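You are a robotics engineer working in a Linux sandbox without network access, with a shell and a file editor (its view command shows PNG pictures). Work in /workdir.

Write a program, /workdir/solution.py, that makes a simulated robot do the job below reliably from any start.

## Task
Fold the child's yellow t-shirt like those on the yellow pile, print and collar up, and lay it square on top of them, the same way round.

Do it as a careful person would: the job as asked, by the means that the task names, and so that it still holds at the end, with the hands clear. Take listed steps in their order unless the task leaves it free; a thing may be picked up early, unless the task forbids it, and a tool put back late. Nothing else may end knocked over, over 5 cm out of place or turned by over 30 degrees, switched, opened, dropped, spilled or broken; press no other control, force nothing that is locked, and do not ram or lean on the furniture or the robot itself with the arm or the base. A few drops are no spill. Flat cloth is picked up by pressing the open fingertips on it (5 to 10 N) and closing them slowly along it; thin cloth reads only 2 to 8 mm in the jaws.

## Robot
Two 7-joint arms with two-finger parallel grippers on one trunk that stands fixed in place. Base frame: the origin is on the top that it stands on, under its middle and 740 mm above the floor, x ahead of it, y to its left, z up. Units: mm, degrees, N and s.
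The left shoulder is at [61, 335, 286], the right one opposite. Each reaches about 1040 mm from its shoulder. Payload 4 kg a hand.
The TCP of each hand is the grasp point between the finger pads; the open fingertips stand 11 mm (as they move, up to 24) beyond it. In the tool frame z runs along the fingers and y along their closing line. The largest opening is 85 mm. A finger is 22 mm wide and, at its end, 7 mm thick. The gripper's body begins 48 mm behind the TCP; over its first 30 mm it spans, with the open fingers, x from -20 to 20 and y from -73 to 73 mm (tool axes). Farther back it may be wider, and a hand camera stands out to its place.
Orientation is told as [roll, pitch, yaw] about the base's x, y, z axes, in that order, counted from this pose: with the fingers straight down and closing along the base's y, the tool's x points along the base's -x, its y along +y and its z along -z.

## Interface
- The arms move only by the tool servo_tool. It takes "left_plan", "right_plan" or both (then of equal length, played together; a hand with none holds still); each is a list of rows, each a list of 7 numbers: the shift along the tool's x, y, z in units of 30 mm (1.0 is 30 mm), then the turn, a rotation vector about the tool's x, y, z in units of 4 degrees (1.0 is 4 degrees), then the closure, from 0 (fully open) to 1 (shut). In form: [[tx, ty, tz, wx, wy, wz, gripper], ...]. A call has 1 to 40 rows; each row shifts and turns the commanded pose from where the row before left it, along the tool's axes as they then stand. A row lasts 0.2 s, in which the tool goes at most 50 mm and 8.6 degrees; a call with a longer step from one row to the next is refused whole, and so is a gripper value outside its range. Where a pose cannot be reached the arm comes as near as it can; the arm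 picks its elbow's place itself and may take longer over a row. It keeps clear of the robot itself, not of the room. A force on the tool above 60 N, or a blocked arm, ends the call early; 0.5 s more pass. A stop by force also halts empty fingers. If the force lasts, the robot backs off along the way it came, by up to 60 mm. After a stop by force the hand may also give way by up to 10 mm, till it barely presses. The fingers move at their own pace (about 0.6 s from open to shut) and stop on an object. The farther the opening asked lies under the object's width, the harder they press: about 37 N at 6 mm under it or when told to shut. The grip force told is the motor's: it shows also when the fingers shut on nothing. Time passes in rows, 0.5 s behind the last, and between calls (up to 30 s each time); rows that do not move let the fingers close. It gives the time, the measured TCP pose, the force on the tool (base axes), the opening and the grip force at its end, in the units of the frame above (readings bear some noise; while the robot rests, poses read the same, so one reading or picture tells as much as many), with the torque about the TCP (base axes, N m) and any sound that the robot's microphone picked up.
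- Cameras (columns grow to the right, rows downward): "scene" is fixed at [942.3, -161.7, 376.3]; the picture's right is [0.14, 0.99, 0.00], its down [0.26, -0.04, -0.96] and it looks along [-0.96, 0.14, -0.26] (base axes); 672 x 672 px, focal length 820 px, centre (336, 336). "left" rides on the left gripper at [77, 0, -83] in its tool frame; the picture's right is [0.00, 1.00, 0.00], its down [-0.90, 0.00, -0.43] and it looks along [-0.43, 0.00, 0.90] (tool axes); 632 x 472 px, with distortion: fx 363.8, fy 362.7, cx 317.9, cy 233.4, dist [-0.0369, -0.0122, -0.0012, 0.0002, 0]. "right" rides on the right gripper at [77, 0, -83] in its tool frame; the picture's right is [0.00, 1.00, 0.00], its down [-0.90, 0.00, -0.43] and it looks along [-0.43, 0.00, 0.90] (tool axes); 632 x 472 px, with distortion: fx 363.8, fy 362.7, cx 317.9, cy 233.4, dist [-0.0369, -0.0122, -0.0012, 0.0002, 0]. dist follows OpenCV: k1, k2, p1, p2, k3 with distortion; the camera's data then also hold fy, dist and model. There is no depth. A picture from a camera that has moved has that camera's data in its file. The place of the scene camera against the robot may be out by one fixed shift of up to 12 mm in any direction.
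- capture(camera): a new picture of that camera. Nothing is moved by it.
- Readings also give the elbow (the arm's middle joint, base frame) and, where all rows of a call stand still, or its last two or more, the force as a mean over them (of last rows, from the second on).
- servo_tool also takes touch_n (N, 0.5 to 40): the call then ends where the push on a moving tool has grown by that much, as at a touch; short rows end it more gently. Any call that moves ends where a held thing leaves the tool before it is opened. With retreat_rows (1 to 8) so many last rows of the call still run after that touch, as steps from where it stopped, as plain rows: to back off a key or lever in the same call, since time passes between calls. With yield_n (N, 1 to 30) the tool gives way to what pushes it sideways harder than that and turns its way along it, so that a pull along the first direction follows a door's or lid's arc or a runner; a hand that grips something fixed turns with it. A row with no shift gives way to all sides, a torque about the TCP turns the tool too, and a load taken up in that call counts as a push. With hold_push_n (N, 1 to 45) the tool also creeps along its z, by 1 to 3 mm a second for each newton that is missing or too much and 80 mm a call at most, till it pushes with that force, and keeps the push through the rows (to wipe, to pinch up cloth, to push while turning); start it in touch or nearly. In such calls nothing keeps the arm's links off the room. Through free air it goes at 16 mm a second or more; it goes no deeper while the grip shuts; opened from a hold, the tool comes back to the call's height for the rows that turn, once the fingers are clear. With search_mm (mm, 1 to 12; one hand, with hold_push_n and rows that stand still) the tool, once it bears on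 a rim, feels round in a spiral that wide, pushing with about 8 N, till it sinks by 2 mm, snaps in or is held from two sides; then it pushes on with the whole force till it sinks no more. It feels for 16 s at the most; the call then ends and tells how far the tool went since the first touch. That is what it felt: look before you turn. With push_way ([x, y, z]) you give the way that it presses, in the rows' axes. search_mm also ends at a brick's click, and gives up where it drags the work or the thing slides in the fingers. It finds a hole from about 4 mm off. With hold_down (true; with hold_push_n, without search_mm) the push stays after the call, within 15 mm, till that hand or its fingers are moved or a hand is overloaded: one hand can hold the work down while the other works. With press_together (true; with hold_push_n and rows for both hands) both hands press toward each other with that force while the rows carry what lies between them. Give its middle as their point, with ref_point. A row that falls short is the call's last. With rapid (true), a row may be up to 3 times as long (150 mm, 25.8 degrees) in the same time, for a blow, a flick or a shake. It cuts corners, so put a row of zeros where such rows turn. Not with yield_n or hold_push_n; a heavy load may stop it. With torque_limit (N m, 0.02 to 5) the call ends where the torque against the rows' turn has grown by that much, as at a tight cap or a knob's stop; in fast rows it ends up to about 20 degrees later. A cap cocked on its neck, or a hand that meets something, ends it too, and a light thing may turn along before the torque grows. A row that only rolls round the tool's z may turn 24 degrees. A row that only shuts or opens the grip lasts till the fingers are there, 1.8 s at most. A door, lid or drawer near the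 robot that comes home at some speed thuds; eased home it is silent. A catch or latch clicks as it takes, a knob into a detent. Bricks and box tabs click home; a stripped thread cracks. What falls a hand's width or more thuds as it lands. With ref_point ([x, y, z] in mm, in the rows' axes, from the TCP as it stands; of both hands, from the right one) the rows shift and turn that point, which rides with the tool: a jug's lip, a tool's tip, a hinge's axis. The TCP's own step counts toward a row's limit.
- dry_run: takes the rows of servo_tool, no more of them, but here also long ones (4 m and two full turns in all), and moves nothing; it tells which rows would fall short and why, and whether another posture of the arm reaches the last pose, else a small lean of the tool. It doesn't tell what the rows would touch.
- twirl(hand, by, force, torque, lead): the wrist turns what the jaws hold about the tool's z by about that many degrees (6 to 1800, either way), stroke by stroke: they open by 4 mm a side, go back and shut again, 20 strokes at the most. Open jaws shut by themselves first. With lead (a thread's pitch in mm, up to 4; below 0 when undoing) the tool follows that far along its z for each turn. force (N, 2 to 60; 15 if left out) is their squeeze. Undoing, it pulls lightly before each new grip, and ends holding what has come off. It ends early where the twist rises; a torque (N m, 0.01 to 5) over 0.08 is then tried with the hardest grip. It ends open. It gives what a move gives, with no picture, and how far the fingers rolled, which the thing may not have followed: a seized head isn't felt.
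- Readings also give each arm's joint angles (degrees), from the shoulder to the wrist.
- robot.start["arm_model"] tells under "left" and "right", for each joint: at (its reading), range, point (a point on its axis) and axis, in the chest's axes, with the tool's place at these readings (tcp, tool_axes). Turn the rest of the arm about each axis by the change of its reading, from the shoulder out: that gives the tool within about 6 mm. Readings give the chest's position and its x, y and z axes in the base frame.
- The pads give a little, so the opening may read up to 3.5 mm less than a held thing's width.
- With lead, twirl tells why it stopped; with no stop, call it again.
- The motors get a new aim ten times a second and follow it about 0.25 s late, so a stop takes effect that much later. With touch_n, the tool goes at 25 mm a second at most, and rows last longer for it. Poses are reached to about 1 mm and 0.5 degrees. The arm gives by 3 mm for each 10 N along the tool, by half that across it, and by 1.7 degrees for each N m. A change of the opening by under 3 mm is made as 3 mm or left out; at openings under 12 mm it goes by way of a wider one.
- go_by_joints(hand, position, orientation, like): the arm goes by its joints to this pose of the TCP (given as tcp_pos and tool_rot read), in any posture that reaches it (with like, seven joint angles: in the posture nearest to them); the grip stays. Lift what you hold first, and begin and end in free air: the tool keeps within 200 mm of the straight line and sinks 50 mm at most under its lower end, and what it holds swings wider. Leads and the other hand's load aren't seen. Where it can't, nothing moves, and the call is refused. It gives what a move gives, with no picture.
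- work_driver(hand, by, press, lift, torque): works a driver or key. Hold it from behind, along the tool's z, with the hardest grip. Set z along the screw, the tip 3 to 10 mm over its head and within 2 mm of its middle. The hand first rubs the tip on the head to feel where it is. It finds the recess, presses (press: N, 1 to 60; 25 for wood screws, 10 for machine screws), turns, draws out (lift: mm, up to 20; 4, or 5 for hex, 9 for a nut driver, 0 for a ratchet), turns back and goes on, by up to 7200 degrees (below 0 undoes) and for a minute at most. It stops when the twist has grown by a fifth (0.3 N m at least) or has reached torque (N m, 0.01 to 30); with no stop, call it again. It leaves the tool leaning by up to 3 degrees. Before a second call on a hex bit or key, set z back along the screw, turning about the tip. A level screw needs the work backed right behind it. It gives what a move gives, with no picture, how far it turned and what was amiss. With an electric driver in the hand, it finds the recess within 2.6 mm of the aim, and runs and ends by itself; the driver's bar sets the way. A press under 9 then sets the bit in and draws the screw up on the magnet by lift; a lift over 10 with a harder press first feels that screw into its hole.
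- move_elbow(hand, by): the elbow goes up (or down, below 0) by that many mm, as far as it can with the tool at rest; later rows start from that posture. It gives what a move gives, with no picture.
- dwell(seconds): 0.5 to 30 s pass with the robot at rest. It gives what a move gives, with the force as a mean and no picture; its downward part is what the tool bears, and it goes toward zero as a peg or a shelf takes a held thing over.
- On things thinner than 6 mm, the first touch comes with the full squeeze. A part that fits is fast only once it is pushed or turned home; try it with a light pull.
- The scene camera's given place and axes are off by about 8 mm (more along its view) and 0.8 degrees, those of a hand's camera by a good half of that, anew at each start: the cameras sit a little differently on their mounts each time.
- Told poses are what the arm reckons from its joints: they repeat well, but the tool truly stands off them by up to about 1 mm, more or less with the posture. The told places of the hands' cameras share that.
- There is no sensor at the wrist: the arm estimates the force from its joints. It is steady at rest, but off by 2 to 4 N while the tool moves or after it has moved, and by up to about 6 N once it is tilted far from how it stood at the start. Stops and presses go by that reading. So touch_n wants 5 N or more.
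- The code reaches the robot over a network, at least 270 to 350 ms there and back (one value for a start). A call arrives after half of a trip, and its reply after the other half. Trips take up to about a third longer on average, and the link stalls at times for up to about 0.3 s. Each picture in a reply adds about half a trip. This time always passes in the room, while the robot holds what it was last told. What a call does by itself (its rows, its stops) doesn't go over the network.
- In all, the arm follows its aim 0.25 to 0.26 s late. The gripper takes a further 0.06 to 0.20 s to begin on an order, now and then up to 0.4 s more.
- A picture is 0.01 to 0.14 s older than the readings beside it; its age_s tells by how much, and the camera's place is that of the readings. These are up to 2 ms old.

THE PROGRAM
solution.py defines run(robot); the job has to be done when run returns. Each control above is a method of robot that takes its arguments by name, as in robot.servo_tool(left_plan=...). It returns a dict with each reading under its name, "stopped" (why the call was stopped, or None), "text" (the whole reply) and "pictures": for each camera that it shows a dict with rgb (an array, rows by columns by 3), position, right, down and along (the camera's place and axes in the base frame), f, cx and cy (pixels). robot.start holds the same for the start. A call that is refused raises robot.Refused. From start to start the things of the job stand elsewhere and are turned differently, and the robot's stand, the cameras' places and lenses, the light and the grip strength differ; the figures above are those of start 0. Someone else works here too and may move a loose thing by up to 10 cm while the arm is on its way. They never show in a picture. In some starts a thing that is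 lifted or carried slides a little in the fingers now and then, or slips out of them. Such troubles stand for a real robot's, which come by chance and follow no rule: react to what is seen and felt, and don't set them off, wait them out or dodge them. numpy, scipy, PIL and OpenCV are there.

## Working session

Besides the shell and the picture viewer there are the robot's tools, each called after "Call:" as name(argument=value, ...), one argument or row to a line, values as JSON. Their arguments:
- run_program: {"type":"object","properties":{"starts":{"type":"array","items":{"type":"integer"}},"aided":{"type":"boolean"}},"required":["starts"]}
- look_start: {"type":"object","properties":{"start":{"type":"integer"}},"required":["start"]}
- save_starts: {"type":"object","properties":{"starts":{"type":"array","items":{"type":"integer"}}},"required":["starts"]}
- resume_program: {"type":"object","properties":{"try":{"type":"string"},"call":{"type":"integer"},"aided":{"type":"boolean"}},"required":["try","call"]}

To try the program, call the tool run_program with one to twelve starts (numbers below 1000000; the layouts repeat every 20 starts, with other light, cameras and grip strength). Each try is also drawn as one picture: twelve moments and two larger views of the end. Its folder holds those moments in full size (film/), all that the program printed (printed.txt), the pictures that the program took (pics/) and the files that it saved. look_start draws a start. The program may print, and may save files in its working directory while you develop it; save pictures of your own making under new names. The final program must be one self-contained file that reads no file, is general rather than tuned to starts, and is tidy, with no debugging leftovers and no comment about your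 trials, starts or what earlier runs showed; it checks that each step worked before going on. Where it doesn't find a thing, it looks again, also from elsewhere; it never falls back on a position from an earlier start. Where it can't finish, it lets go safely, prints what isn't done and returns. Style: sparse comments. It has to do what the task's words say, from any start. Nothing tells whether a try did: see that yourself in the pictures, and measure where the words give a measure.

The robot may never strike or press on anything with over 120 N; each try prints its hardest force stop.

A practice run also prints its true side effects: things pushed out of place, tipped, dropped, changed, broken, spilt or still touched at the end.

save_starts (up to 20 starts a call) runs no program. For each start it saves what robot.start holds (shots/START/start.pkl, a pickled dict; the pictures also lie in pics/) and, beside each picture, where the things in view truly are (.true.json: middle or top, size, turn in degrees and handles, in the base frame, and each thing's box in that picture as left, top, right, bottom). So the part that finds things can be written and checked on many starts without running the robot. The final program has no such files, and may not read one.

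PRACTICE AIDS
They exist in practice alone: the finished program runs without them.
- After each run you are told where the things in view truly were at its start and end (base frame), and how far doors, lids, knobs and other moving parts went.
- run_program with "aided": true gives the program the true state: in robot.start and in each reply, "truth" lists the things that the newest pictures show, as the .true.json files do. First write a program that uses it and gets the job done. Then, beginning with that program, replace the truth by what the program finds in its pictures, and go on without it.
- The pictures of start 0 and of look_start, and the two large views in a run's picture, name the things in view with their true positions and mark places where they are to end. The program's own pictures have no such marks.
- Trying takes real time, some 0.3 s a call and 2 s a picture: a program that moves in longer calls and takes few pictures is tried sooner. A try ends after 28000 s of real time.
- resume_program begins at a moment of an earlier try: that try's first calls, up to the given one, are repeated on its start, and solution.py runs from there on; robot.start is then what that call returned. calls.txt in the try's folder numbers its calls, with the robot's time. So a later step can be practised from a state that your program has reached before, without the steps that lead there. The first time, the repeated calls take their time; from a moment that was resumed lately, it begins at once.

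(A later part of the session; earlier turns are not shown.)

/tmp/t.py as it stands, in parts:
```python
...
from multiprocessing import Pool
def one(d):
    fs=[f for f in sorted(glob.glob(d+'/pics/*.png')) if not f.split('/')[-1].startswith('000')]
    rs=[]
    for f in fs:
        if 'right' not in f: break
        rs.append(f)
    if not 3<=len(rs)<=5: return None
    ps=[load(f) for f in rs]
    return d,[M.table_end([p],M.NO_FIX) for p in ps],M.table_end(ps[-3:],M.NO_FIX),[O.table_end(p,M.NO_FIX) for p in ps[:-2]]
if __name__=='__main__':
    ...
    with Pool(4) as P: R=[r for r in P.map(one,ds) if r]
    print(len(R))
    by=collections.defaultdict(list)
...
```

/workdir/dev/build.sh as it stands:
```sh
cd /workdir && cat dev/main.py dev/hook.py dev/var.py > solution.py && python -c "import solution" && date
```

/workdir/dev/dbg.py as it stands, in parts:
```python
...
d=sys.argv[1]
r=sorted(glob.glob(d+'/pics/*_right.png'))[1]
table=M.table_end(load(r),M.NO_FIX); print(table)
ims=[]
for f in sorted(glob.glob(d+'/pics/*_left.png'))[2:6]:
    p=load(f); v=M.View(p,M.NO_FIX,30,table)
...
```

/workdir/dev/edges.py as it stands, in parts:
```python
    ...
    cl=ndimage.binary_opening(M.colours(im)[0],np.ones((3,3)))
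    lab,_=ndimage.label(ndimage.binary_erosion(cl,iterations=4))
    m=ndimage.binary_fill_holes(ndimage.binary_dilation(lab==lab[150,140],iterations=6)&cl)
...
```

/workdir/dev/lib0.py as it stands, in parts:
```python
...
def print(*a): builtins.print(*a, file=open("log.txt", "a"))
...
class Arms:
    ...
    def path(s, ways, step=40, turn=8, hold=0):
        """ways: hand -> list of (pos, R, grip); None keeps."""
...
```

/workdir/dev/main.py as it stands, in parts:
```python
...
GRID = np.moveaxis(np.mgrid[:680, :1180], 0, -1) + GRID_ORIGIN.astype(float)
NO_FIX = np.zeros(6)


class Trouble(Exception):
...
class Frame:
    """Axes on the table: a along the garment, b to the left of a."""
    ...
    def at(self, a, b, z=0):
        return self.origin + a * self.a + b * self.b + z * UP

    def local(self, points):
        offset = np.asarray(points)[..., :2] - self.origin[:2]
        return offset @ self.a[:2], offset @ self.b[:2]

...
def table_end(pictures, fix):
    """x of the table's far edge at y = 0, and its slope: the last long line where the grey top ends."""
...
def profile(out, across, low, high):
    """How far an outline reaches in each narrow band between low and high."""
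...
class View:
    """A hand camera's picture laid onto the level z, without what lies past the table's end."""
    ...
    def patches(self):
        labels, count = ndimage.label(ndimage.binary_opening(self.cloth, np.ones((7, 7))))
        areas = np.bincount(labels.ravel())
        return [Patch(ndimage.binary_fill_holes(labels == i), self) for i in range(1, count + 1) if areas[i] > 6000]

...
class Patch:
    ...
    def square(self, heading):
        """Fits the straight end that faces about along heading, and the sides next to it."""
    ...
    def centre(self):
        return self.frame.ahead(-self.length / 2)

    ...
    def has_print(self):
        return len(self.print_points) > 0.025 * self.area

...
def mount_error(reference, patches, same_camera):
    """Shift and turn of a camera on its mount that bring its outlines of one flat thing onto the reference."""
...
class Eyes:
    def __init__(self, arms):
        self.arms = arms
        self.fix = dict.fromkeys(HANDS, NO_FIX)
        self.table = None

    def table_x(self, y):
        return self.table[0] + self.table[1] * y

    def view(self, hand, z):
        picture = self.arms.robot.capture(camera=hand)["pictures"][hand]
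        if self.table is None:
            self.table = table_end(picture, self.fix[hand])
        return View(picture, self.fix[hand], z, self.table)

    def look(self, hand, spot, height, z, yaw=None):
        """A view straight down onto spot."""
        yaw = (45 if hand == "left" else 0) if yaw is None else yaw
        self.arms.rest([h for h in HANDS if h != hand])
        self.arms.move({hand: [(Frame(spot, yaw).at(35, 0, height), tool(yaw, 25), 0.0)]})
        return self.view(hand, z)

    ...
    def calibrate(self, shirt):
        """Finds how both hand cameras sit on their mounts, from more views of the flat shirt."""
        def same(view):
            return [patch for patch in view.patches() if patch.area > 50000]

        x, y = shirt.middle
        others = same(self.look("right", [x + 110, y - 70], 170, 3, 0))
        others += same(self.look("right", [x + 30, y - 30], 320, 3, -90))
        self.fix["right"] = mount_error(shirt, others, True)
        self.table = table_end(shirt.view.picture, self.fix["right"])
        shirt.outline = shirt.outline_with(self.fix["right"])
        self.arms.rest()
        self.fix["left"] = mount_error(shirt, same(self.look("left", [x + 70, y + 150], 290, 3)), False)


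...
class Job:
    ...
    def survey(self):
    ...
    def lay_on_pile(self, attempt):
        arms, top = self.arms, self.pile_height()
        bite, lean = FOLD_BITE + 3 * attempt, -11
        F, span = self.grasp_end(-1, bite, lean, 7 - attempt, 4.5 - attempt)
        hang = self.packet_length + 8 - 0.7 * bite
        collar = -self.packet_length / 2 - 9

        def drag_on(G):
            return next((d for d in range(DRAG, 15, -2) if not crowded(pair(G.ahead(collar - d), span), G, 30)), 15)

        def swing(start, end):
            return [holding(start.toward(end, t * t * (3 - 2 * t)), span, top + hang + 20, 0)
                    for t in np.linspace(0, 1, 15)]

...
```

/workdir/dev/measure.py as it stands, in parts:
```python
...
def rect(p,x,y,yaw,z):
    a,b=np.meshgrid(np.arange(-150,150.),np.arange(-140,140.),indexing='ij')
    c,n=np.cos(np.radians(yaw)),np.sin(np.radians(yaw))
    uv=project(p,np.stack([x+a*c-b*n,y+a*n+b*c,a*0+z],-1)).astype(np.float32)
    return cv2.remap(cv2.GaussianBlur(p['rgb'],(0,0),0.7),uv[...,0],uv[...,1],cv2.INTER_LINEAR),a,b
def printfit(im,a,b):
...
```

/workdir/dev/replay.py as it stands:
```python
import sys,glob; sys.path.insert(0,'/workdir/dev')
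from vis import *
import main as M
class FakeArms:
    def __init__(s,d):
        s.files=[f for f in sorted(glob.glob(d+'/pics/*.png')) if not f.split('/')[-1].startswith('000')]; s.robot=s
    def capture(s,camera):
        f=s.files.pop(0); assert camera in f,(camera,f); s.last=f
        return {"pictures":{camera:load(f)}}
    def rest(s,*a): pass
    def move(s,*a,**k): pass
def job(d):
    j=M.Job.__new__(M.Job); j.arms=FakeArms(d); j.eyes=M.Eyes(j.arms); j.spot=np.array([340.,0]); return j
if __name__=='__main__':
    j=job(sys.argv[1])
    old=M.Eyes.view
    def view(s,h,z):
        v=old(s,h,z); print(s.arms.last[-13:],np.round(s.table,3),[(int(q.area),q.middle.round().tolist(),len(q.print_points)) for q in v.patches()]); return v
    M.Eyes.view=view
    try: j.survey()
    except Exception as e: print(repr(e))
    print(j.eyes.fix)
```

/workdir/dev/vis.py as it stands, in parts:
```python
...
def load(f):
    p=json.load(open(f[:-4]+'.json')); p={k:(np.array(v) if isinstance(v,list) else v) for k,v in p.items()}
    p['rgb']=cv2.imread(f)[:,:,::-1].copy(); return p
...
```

```bash
cd /workdir && python - <<'EOF'
s=open('/tmp/t.py').read()
s=s.replace("    ps=[load(f) for f in rs]\n","    if not any(f.endswith('_left.png') and int(f.split('/')[-1][:3])<25 for f in fs) or int(rs[0].split('/')[-1][:3])>8: return None\n    ps=[load(f) for f in rs]\n")
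s=s.replace("[O.table_end(p,M.NO_FIX) for p in ps[:-2]]","[oldend(p) for p in ps[:-2]]").replace("def one(d):","def oldend(p):\n    try: return O.table_end(p,M.NO_FIX)\n    except Exception: return (0,0)\ndef one(d):").replace("Pool(4)","Pool(2)")
s=s.replace("    print(len(R))","    print(len(R)); print([r[0] for r in R if r[2] is None]); R=[r for r in R if r[2] is not None]")
open('/tmp/t.py','w').write(s)
EOF
time python /tmp/t.py 2>&1 | sed 's/np.float64//g; s/np.int64//g' | cut -c1-200 | tail -50
```

```text
96
[]
0 [ 4.82e+02 -5.00e-03] [495.   0.] 5
1 [ 5.39e+02 -5.00e-03] [5.51e+02 1.00e-02] 8
2 [ 4.82e+02 -5.00e-03] [494.   0.] 7
3 [ 4.86e+02 -1.00e-02] [5.02e+02 5.00e-03] 7
4 [ 4.91e+02 -1.00e-02] [501.   0.] 7
5 [ 4.89e+02 -5.00e-03] [5.02e+02 5.00e-03] 6
6 [ 5.39e+02 -5.00e-03] [5.49e+02 1.00e-02] 6
7 [ 5.36e+02 -1.00e-02] [5.45e+02 5.00e-03] 7
8 [540.   0.] [5.47e+02 5.00e-03] 4
9 [491.   0.] [4.94e+02 5.00e-03] 4
10 [ 4.94e+02 -1.00e-02] [5.04e+02 1.00e-02] 5
11 [489.   0.] [4.95e+02 5.00e-03] 6
12 [ 5.44e+02 -5.00e-03] [5.45e+02 5.00e-03] 3
13 [ 5.39e+02 -1.00e-02] [543.   0.] 3
14 [ 5.42e+02 -5.00e-03] [549.   0.] 3
15 [ 4.93e+02 -1.00e-02] [500.   0.] 4
16 [543.   0.] [5.43e+02 5.00e-03] 2
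17 [ 4.9e+02 -5.0e-03] [494.   0.] 2
18 [ 5.37e+02 -5.00e-03] [5.47e+02 5.00e-03] 5
19 [ 4.96e+02 -5.00e-03] [500.   0.] 2
runs/011_start1006 3 ((547), (0.010000000000000148)) new [(2, ((534), (1.3877787807814457e-16)))] old []
runs/013_start0 4 ((485), (1.3877787807814457e-16)) new [] old [(1, ((261.0), (0.04500000000000018)))]
runs/014_start17 4 ((494), (-0.004999999999999866)) new [(3, ((479), (-0.00999999999999987)))] old []
runs/015_start18 4 ((542), (0.005000000000000143)) new [] old [(1, ((519.0), (-0.0449999999999999)))]
runs/019_start118018 4 ((537), (-0.004999999999999866)) new [] old [(1, ((340.0), (-0.059999999999999915)))]
real	1m0.481s
user	1m49.832s
sys	0m6.370s
```

```bash
cd /workdir && python - <<'EOF'
s=open('dev/main.py').read()
def rep(a,b):
    global s
    assert s.count(a)==1,a
    s=s.replace(a,b)
rep("NO_FIX = np.zeros(6)\n","NO_FIX = np.zeros(6)\nNO_END = (np.inf, 0)\n")
rep("        return None\n    last =","        return NO_END\n    last =")
rep("        self.table = None\n","        self.table = NO_END\n")
rep("""        if self.table is None:
            self.table = table_end(picture, self.fix[hand])
""","""        if self.table is NO_END:
            self.table = table_end([picture], self.fix[hand])
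""")
rep("""        others = same(self.look("right", [x + 110, y - 70], 170, 3, 0))
        others += same(self.look("right", [x + 30, y - 30], 320, 3, -90))
        self.fix["right"] = mount_error(shirt, others, True)
        self.table = table_end(shirt.view.picture, self.fix["right"])
""","""        near = self.look("right", [x + 110, y - 70], 170, 3, 0)
        turned = self.look("right", [x + 30, y - 30], 320, 3, -90)
        self.fix["right"] = mount_error(shirt, same(near) + same(turned), True)
        self.table = table_end([view.picture for view in (shirt.view, near, turned)], self.fix["right"])
""")
open('dev/main.py','w').write(s)
EOF
cat > /tmp/t2.py <<'EOF'
import sys,glob; sys.path.insert(0,'/workdir/dev')
import replay, numpy as np, main, main_v4
from multiprocessing import Pool
def one(d):
    out=[]
    for M in (main,main_v4):
        replay.M=M; j=replay.job(d)
        try: j.survey(); out.append([j.eyes.table_x(0),j.eyes.table[1],*j.pile.centre().origin[:2],j.pile.frame.yaw,j.pile.length,j.pile.width,j.full_length,j.half_width])
        except Exception as e: out.append(repr(e)[:60])
    return d,out
if __name__=='__main__':
    with Pool(2) as P: R=P.map(one,[d for d in sorted(glob.glob('runs/0*')) if int(d[5:8]) in (16,17,19)])
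    good=[o for d,o in R if not any(isinstance(x,str) for x in o)]
    g=np.array(good); np.set_printoptions(suppress=True,precision=3)
    print(len(g)); print('diff mean',(g[:,0]-g[:,1]).mean(0)); print('diff max',np.abs(g[:,0]-g[:,1]).max(0)); print(np.sort(g[:,0,0]))
    print('pile len',g[:,0,5].min(),g[:,0,5].max(),'wid',g[:,0,6].min(),g[:,0,6].max())
    for d,o in R:
        if any(isinstance(x,str) for x in o): print(d,[x if isinstance(x,str) else np.round(x,1) for x in o])
EOF
python /tmp/t2.py; R=$(ls -d runs/019_* | grep -v 118018); python dev/edges.py $R; python dev/ends.py v/a.jpg 4 1.3 $R
```

```text
35
diff mean [ 0.4    0.001  0.026 -0.014  0.     0.048  0.023  0.043  0.003]
diff max [6.    0.02  0.924 0.494 0.008 1.663 0.797 1.507 0.095]
[492. 492. 492. 493. 493. 493. 494. 494. 494. 494. 494. 494. 494. 494.
 494. 494. 494. 495. 495. 495. 542. 543. 543. 543. 543. 543. 543. 543.
 544. 544. 544. 544. 544. 544. 545.]
pile len 186.50716161297413 194.17663302872933 wid 166.05817214744047 172.9987180184712
runs/019_start118018 [array([543. ,  -0. , 414.3, 232.4,   3.3, 189.4, 169.4, 398.7, 150.5]), "CannotFinish('the pile was not found')"]
107015  collar  10.3 fold  -0.3 left  18.1 right -10.1 | length +10.0 width  +8.0 | out of own side:  9.0  1.0
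129004  collar  -1.1 fold  14.1 left   5.9 right   8.1 | length +13.0 width +14.0 | out of own side:  4.0  7.0
130006  collar  -9.1 fold   9.1 left  -3.1 right  -4.9 | length  +0.0 width  -8.0 | out of own side:  2.0  3.0
141011  collar  -8.4 fold  14.4 left  -1.5 right  -2.5 | length  +6.0 width  -4.0 | out of own side:  4.0  3.0
152014  collar  -3.1 fold  50.1 left   2.2 right  -0.2 | length +47.0 width  +2.0 | out of own side:  4.0  3.0
 41001  collar   6.6 fold   7.4 left   7.9 right  -0.9 | length +14.0 width  +7.0 | out of own side:  7.0  6.0
 52003  collar   4.2 fold   6.8 left  14.2 right  -3.2 | length +11.0 width +11.0 | out of own side:  8.0  5.0
 63005  collar   7.1 fold   5.9 left  -0.1 right  -1.9 | length +13.0 width  -2.0 | out of own side:  3.0  2.0
 74007  collar   1.2 fold  43.8 left  -1.1 right   3.1 | length +45.0 width  +2.0 | out of own side:  5.0  6.0
 85010  collar   6.9 fold   7.1 left  13.6 right  -8.6 | length +14.0 width  +5.0 | out of own side: 11.0  2.0
 96013  collar   3.2 fold   4.8 left  10.5 right  -5.5 | length  +8.0 width  +5.0 | out of own side:  6.0  1.0
mean [ 1.6 14.8  6.  -2.4 16.5  3.6  5.7  3.5]
min  [ -9.1  -0.3  -3.1 -10.1   0.   -8.    2.    1. ]
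max  [10.3 50.1 18.1  8.1 47.  14.  11.   7. ]
```

View /workdir/v/a.jpg

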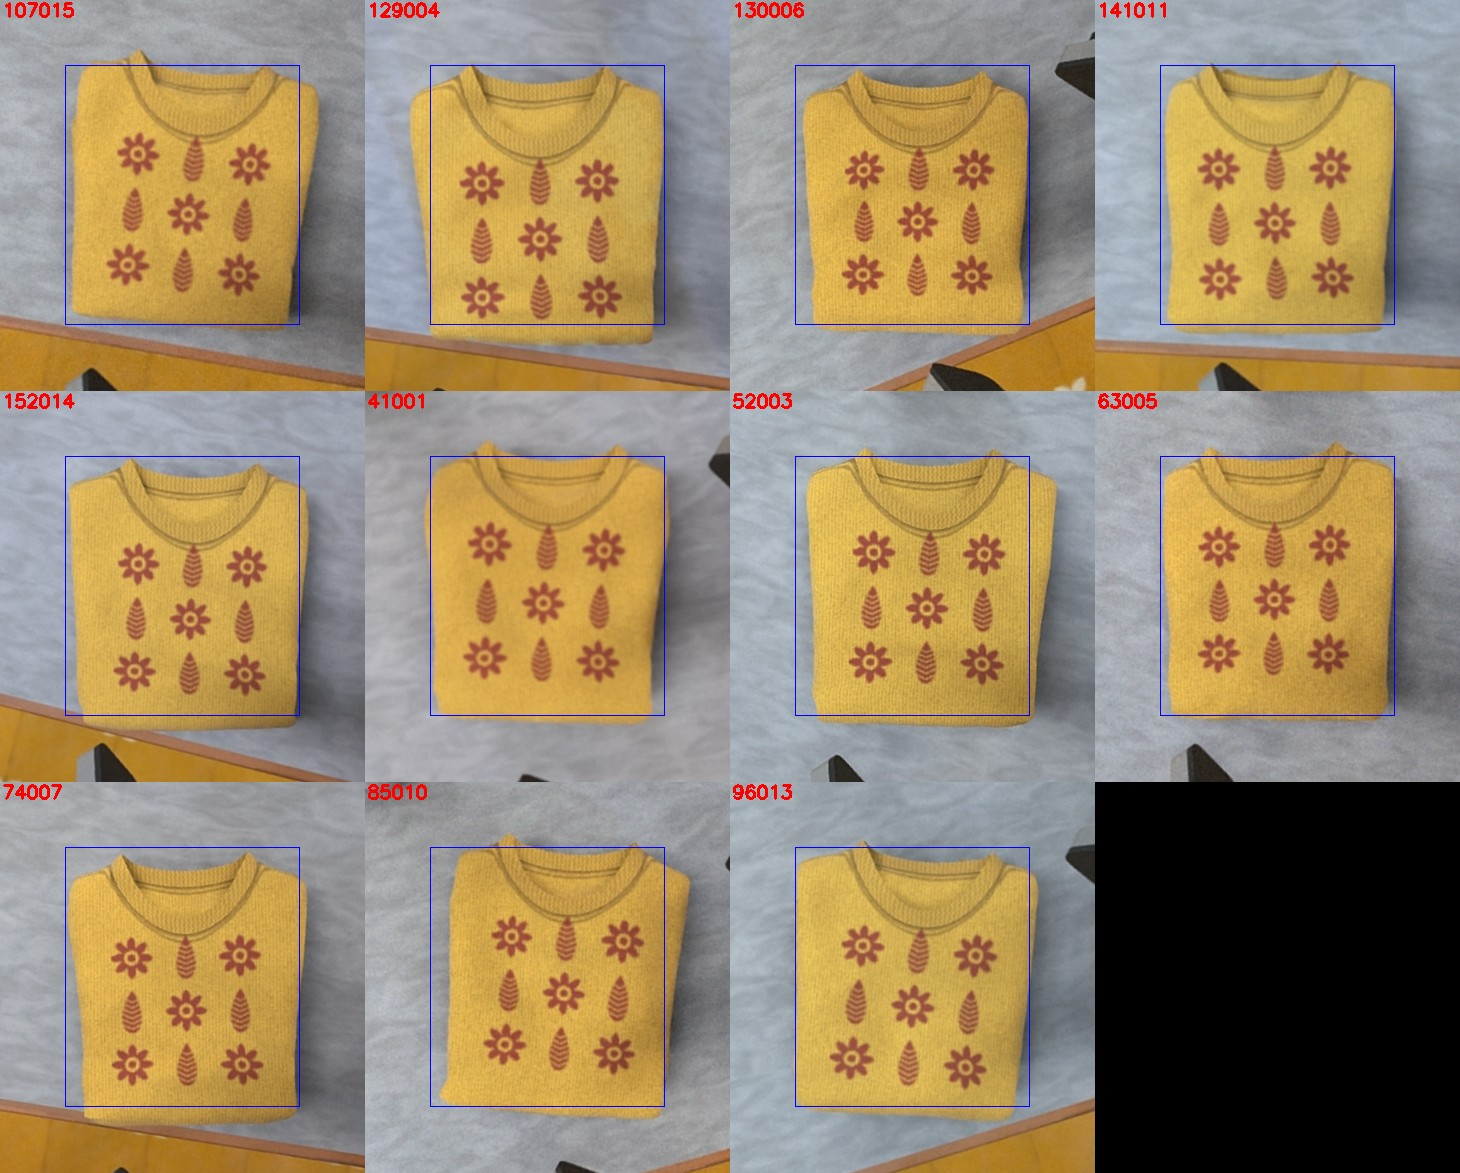

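```bash
cd /workdir && cat > /tmp/t3.py <<'EOF'
import sys,glob,pickle; sys.path.insert(0,'/workdir/dev')
sys.argv=sys.argv[:1]
import replay, numpy as np, main as M, measure, cv2
from vis import load
from scipy import stats
from multiprocessing import Pool
def one(d):
    j=replay.job(d)
    try: j.survey()
    except Exception: return None
    ps=sorted(glob.glob(d+'/pics/*_left.png')); n=int(ps[-2].split('/')[-1][:3])
    if n<40: return None
    r=[f for f in sorted(glob.glob(d+'/pics/*_right.png')) if int(f.split('/')[-1][:3])<n][-1]
    v=M.View(load(r),j.eyes.fix['right'],13,j.eyes.table)
    p=min([q for q in v.patches() if q.area>15000 and not q.has_print()],key=lambda q:np.linalg.norm(q.middle-[420,0])).square(180)
    a,b=p.a,p.b
    sl=[stats.theilslopes(*M.profile(s*b,a,-p.length+50,-20)[::-1])[0] for s in(1,-1)]
    end=stats.theilslopes(*M.profile(a,b,-p.width/2+15,p.width/2-15)[::-1])[0]
    far=(a<-p.length+45); sh=(b[far].max()+b[far].min())/2
    near=(a>-40); nb=(b[near].max()+b[near].min())/2
    farend=stats.theilslopes(*M.profile(-a,b,-p.width/2+15,p.width/2-15)[::-1])[0]
    k=int(d.split('start')[-1]); x,y,yaw=measure.PILE[k%20]
    c,r1,r2,s=measure.printfit(*measure.rect(load(ps[-1]),x,y,yaw,60)); c0,q1,q2,s0=measure.printfit(*measure.rect(load(ps[-2]),x,y,yaw,40))
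    pv=M.View(load(ps[-2]),j.eyes.fix['left'],30,j.eyes.table)
    pile=[q for q in pv.patches() if q.has_print() and q.area>15000][0].square(0)
    pb=M.Frame([x,y],yaw).local(pile.centre().origin)
    F=p.frame; aa,bb=np.mgrid[-215:20,-120:120]; cells=(F.at(aa[...,None],bb[...,None])[...,:2]-M.GRID_ORIGIN).astype(np.float32)
    im=cv2.remap(v.image,cells[...,1],cells[...,0],cv2.INTER_LINEAR)
    return k,[np.degrees(sl[0]-sl[1])/2,np.degrees(end),sh,nb,np.degrees(farend),p.frame.yaw-180,pile.frame.yaw-yaw,pb[0],pb[1],yaw,p.length],[(r1+r2)/2,c[1]-c0[1],c[0]-c0[0]],im
if __name__=='__main__':
    with Pool(2) as P: R=[r for r in P.map(one,[d for d in sorted(glob.glob('runs/0*')) if int(d[5:8]) in (16,17,19)]) if r]
    pickle.dump(R,open('/tmp/R.pkl','wb'))
    X=np.array([r[1] for r in R]); Y=np.array([r[2] for r in R]); np.set_printoptions(suppress=True,precision=2,linewidth=170)
    print('side end shoulder near farend yaw pileyawerr pile_a pile_b pileyaw length'); print('mean',X.mean(0),Y.mean(0)); print('sd  ',X.std(0),Y.std(0))
    for i,n in enumerate(['rot','lat','along']): print(n,np.array([np.corrcoef(X[:,j],Y[:,i])[0,1] for j in range(X.shape[1])]))
    R.sort(key=lambda r:r[2][0]); ims=[]
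    for r in R[:6]+R[-6:]:
        im=np.clip(r[3]*(215/np.percentile(r[3][...,0],90)),0,255).astype(np.uint8); cv2.putText(im,f"{r[0]} {r[2][0]:.1f}",(2,14),0,0.5,(255,0,0),1); ims.append(im)
    cv2.imwrite('v/b.jpg',np.vstack([np.hstack(ims[:6]),np.hstack(ims[6:])])[:,:,::-1])
EOF
python /tmp/t3.py
```

```text
side end shoulder near farend yaw pileyawerr pile_a pile_b pileyaw length
mean [ -0.34  -0.33   0.47   0.25  -0.38   0.6   -0.74   1.38   1.28   0.03 179.79] [ -1.63  -0.35 -12.29]
sd   [ 0.9   0.89  0.71  1.03  0.66  0.73  0.34  1.12  0.93 11.89 14.03] [1.91 3.18 6.56]
rot [-0.24 -0.24  0.36 -0.13  0.22 -0.15  0.18  0.02  0.07  0.13  0.06]
lat [ 0.17  0.18 -0.23  0.06 -0.3   0.07 -0.11 -0.11  0.11  0.02 -0.29]
along [-0.02 -0.03 -0.01 -0.29  0.28 -0.33  0.02  0.23  0.29  0.05  0.01]
```

View /workdir/v/b.jpg

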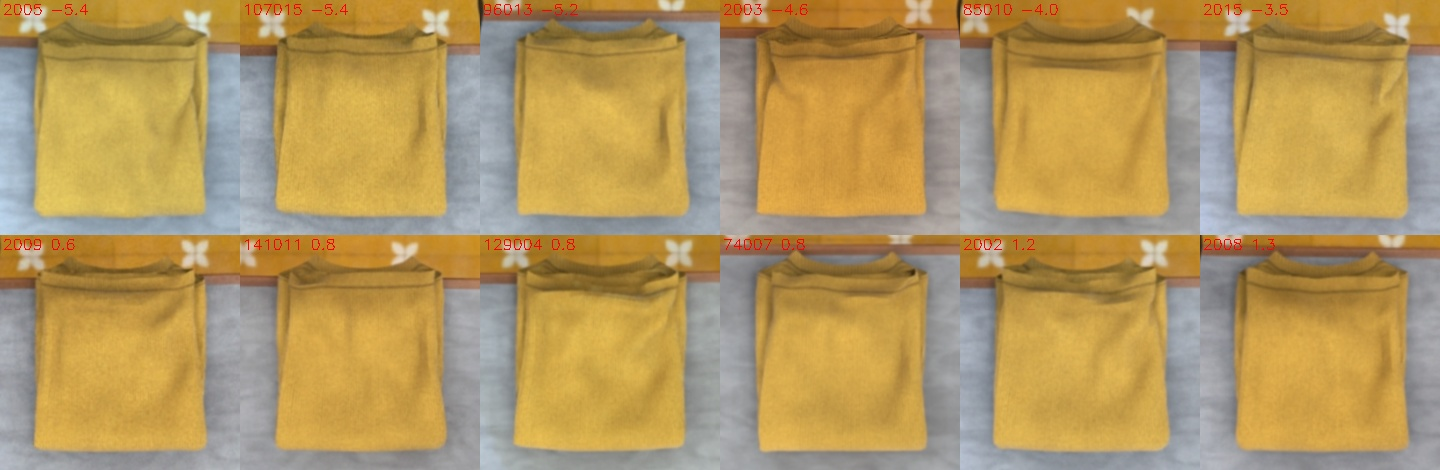

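```bash
cd /workdir && sed -i 's|collar = -self.packet_length / 2 - 9|collar = -self.packet_length / 2 - 12|' dev/main.py && cp dev/main.py solution.py && cp dev/main.py dev/main_v5.py && diff dev/main_v4.py solution.py; awk 'length>120' solution.py | wc -l; python - <<'EOF'
s=open('/workdir/dev/edges.py').read()
s=s.replace("    lab,_=ndimage","    c,n=np.cos(np.radians(yaw)),np.sin(np.radians(yaw)); cl&=(x+a*c-b*n)<(544 if k%20 in (1,6,7,8,12,13,14,16,18) else 494)*0.83+0.17*(x+20)+2\n    lab,_=ndimage")
open('/workdir/dev/edges2.py','w').write(s)
EOF
```

```text
32a33
> NO_END = (np.inf, 0)
314,325c315,330
< def table_end(picture, fix):
<     """x of the table's far edge at y = 0, and its slope."""
<     grey = colours(from_above(picture, 0, fix))[2]
<     labels, count = ndimage.label(ndimage.binary_opening(grey, np.ones((5, 5))))
<     if not count:
<         raise CannotFinish("the table was not seen")
<     table = labels == np.bincount(labels[labels > 0]).argmax()
<     columns = [j for j in range(0, table.shape[1], 4) if table[:, j].sum() > 20]
<     ends = np.array([np.flatnonzero(table[:, j])[-1] for j in columns]) + GRID_ORIGIN[0]
<     ys = np.array(columns) + GRID_ORIGIN[1]
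<     lines = [(x, s) for s in np.arange(-0.15, 0.15, 0.005) for x in np.unique(np.round(ends - s * ys))]
<     return max(lines, key=lambda line: np.sum(np.abs(ends - line[0] - line[1] * ys) < 2))
---
> def table_end(pictures, fix):
>     """x of the table's far edge at y = 0, and its slope: the last long line where the grey top ends."""
>     points = []
>     for picture in pictures:
>         warm, _, grey = colours(from_above(picture, 0, fix))
>         grey = ndimage.binary_opening(grey, np.ones((13, 13)))
>         points.append(GRID[:-7][grey[:-7] & ~grey[1:-6] & warm[7:]])
>     x, y = np.concatenate(points).T
>     slopes, places = np.arange(-0.15, 0.15, 0.005), np.arange(len(GRID) + 1) + GRID_ORIGIN[0]
>     votes = np.array([np.convolve(np.histogram(x - s * y, places - 0.5)[0], [1, 2, 2, 2, 1], "same") for s in slopes])
>     if votes.max() < 100:
>         return NO_END
>     last = np.flatnonzero(votes.max(0) > 0.5 * votes.max())[-1]
>     votes[:, :max(0, last - 25)] = 0
>     slope, place = np.unravel_index(votes.argmax(), votes.shape)
>     return places[place], slopes[slope]
478c483
<         self.table = None
---
>         self.table = NO_END
485,486c490,491
<         if self.table is None:
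<             self.table = table_end(picture, self.fix[hand])
---
>         if self.table is NO_END:
>             self.table = table_end([picture], self.fix[hand])
517,520c522,525
<         others = same(self.look("right", [x + 110, y - 70], 170, 3, 0))
<         others += same(self.look("right", [x + 30, y - 30], 320, 3, -90))
<         self.fix["right"] = mount_error(shirt, others, True)
<         self.table = table_end(shirt.view.picture, self.fix["right"])
---
>         near = self.look("right", [x + 110, y - 70], 170, 3, 0)
>         turned = self.look("right", [x + 30, y - 30], 320, 3, -90)
>         self.fix["right"] = mount_error(shirt, same(near) + same(turned), True)
>         self.table = table_end([view.picture for view in (shirt.view, near, turned)], self.fix["right"])
733c738
<         collar = -self.packet_length / 2 - 9
---
>         collar = -self.packet_length / 2 - 12
0
```

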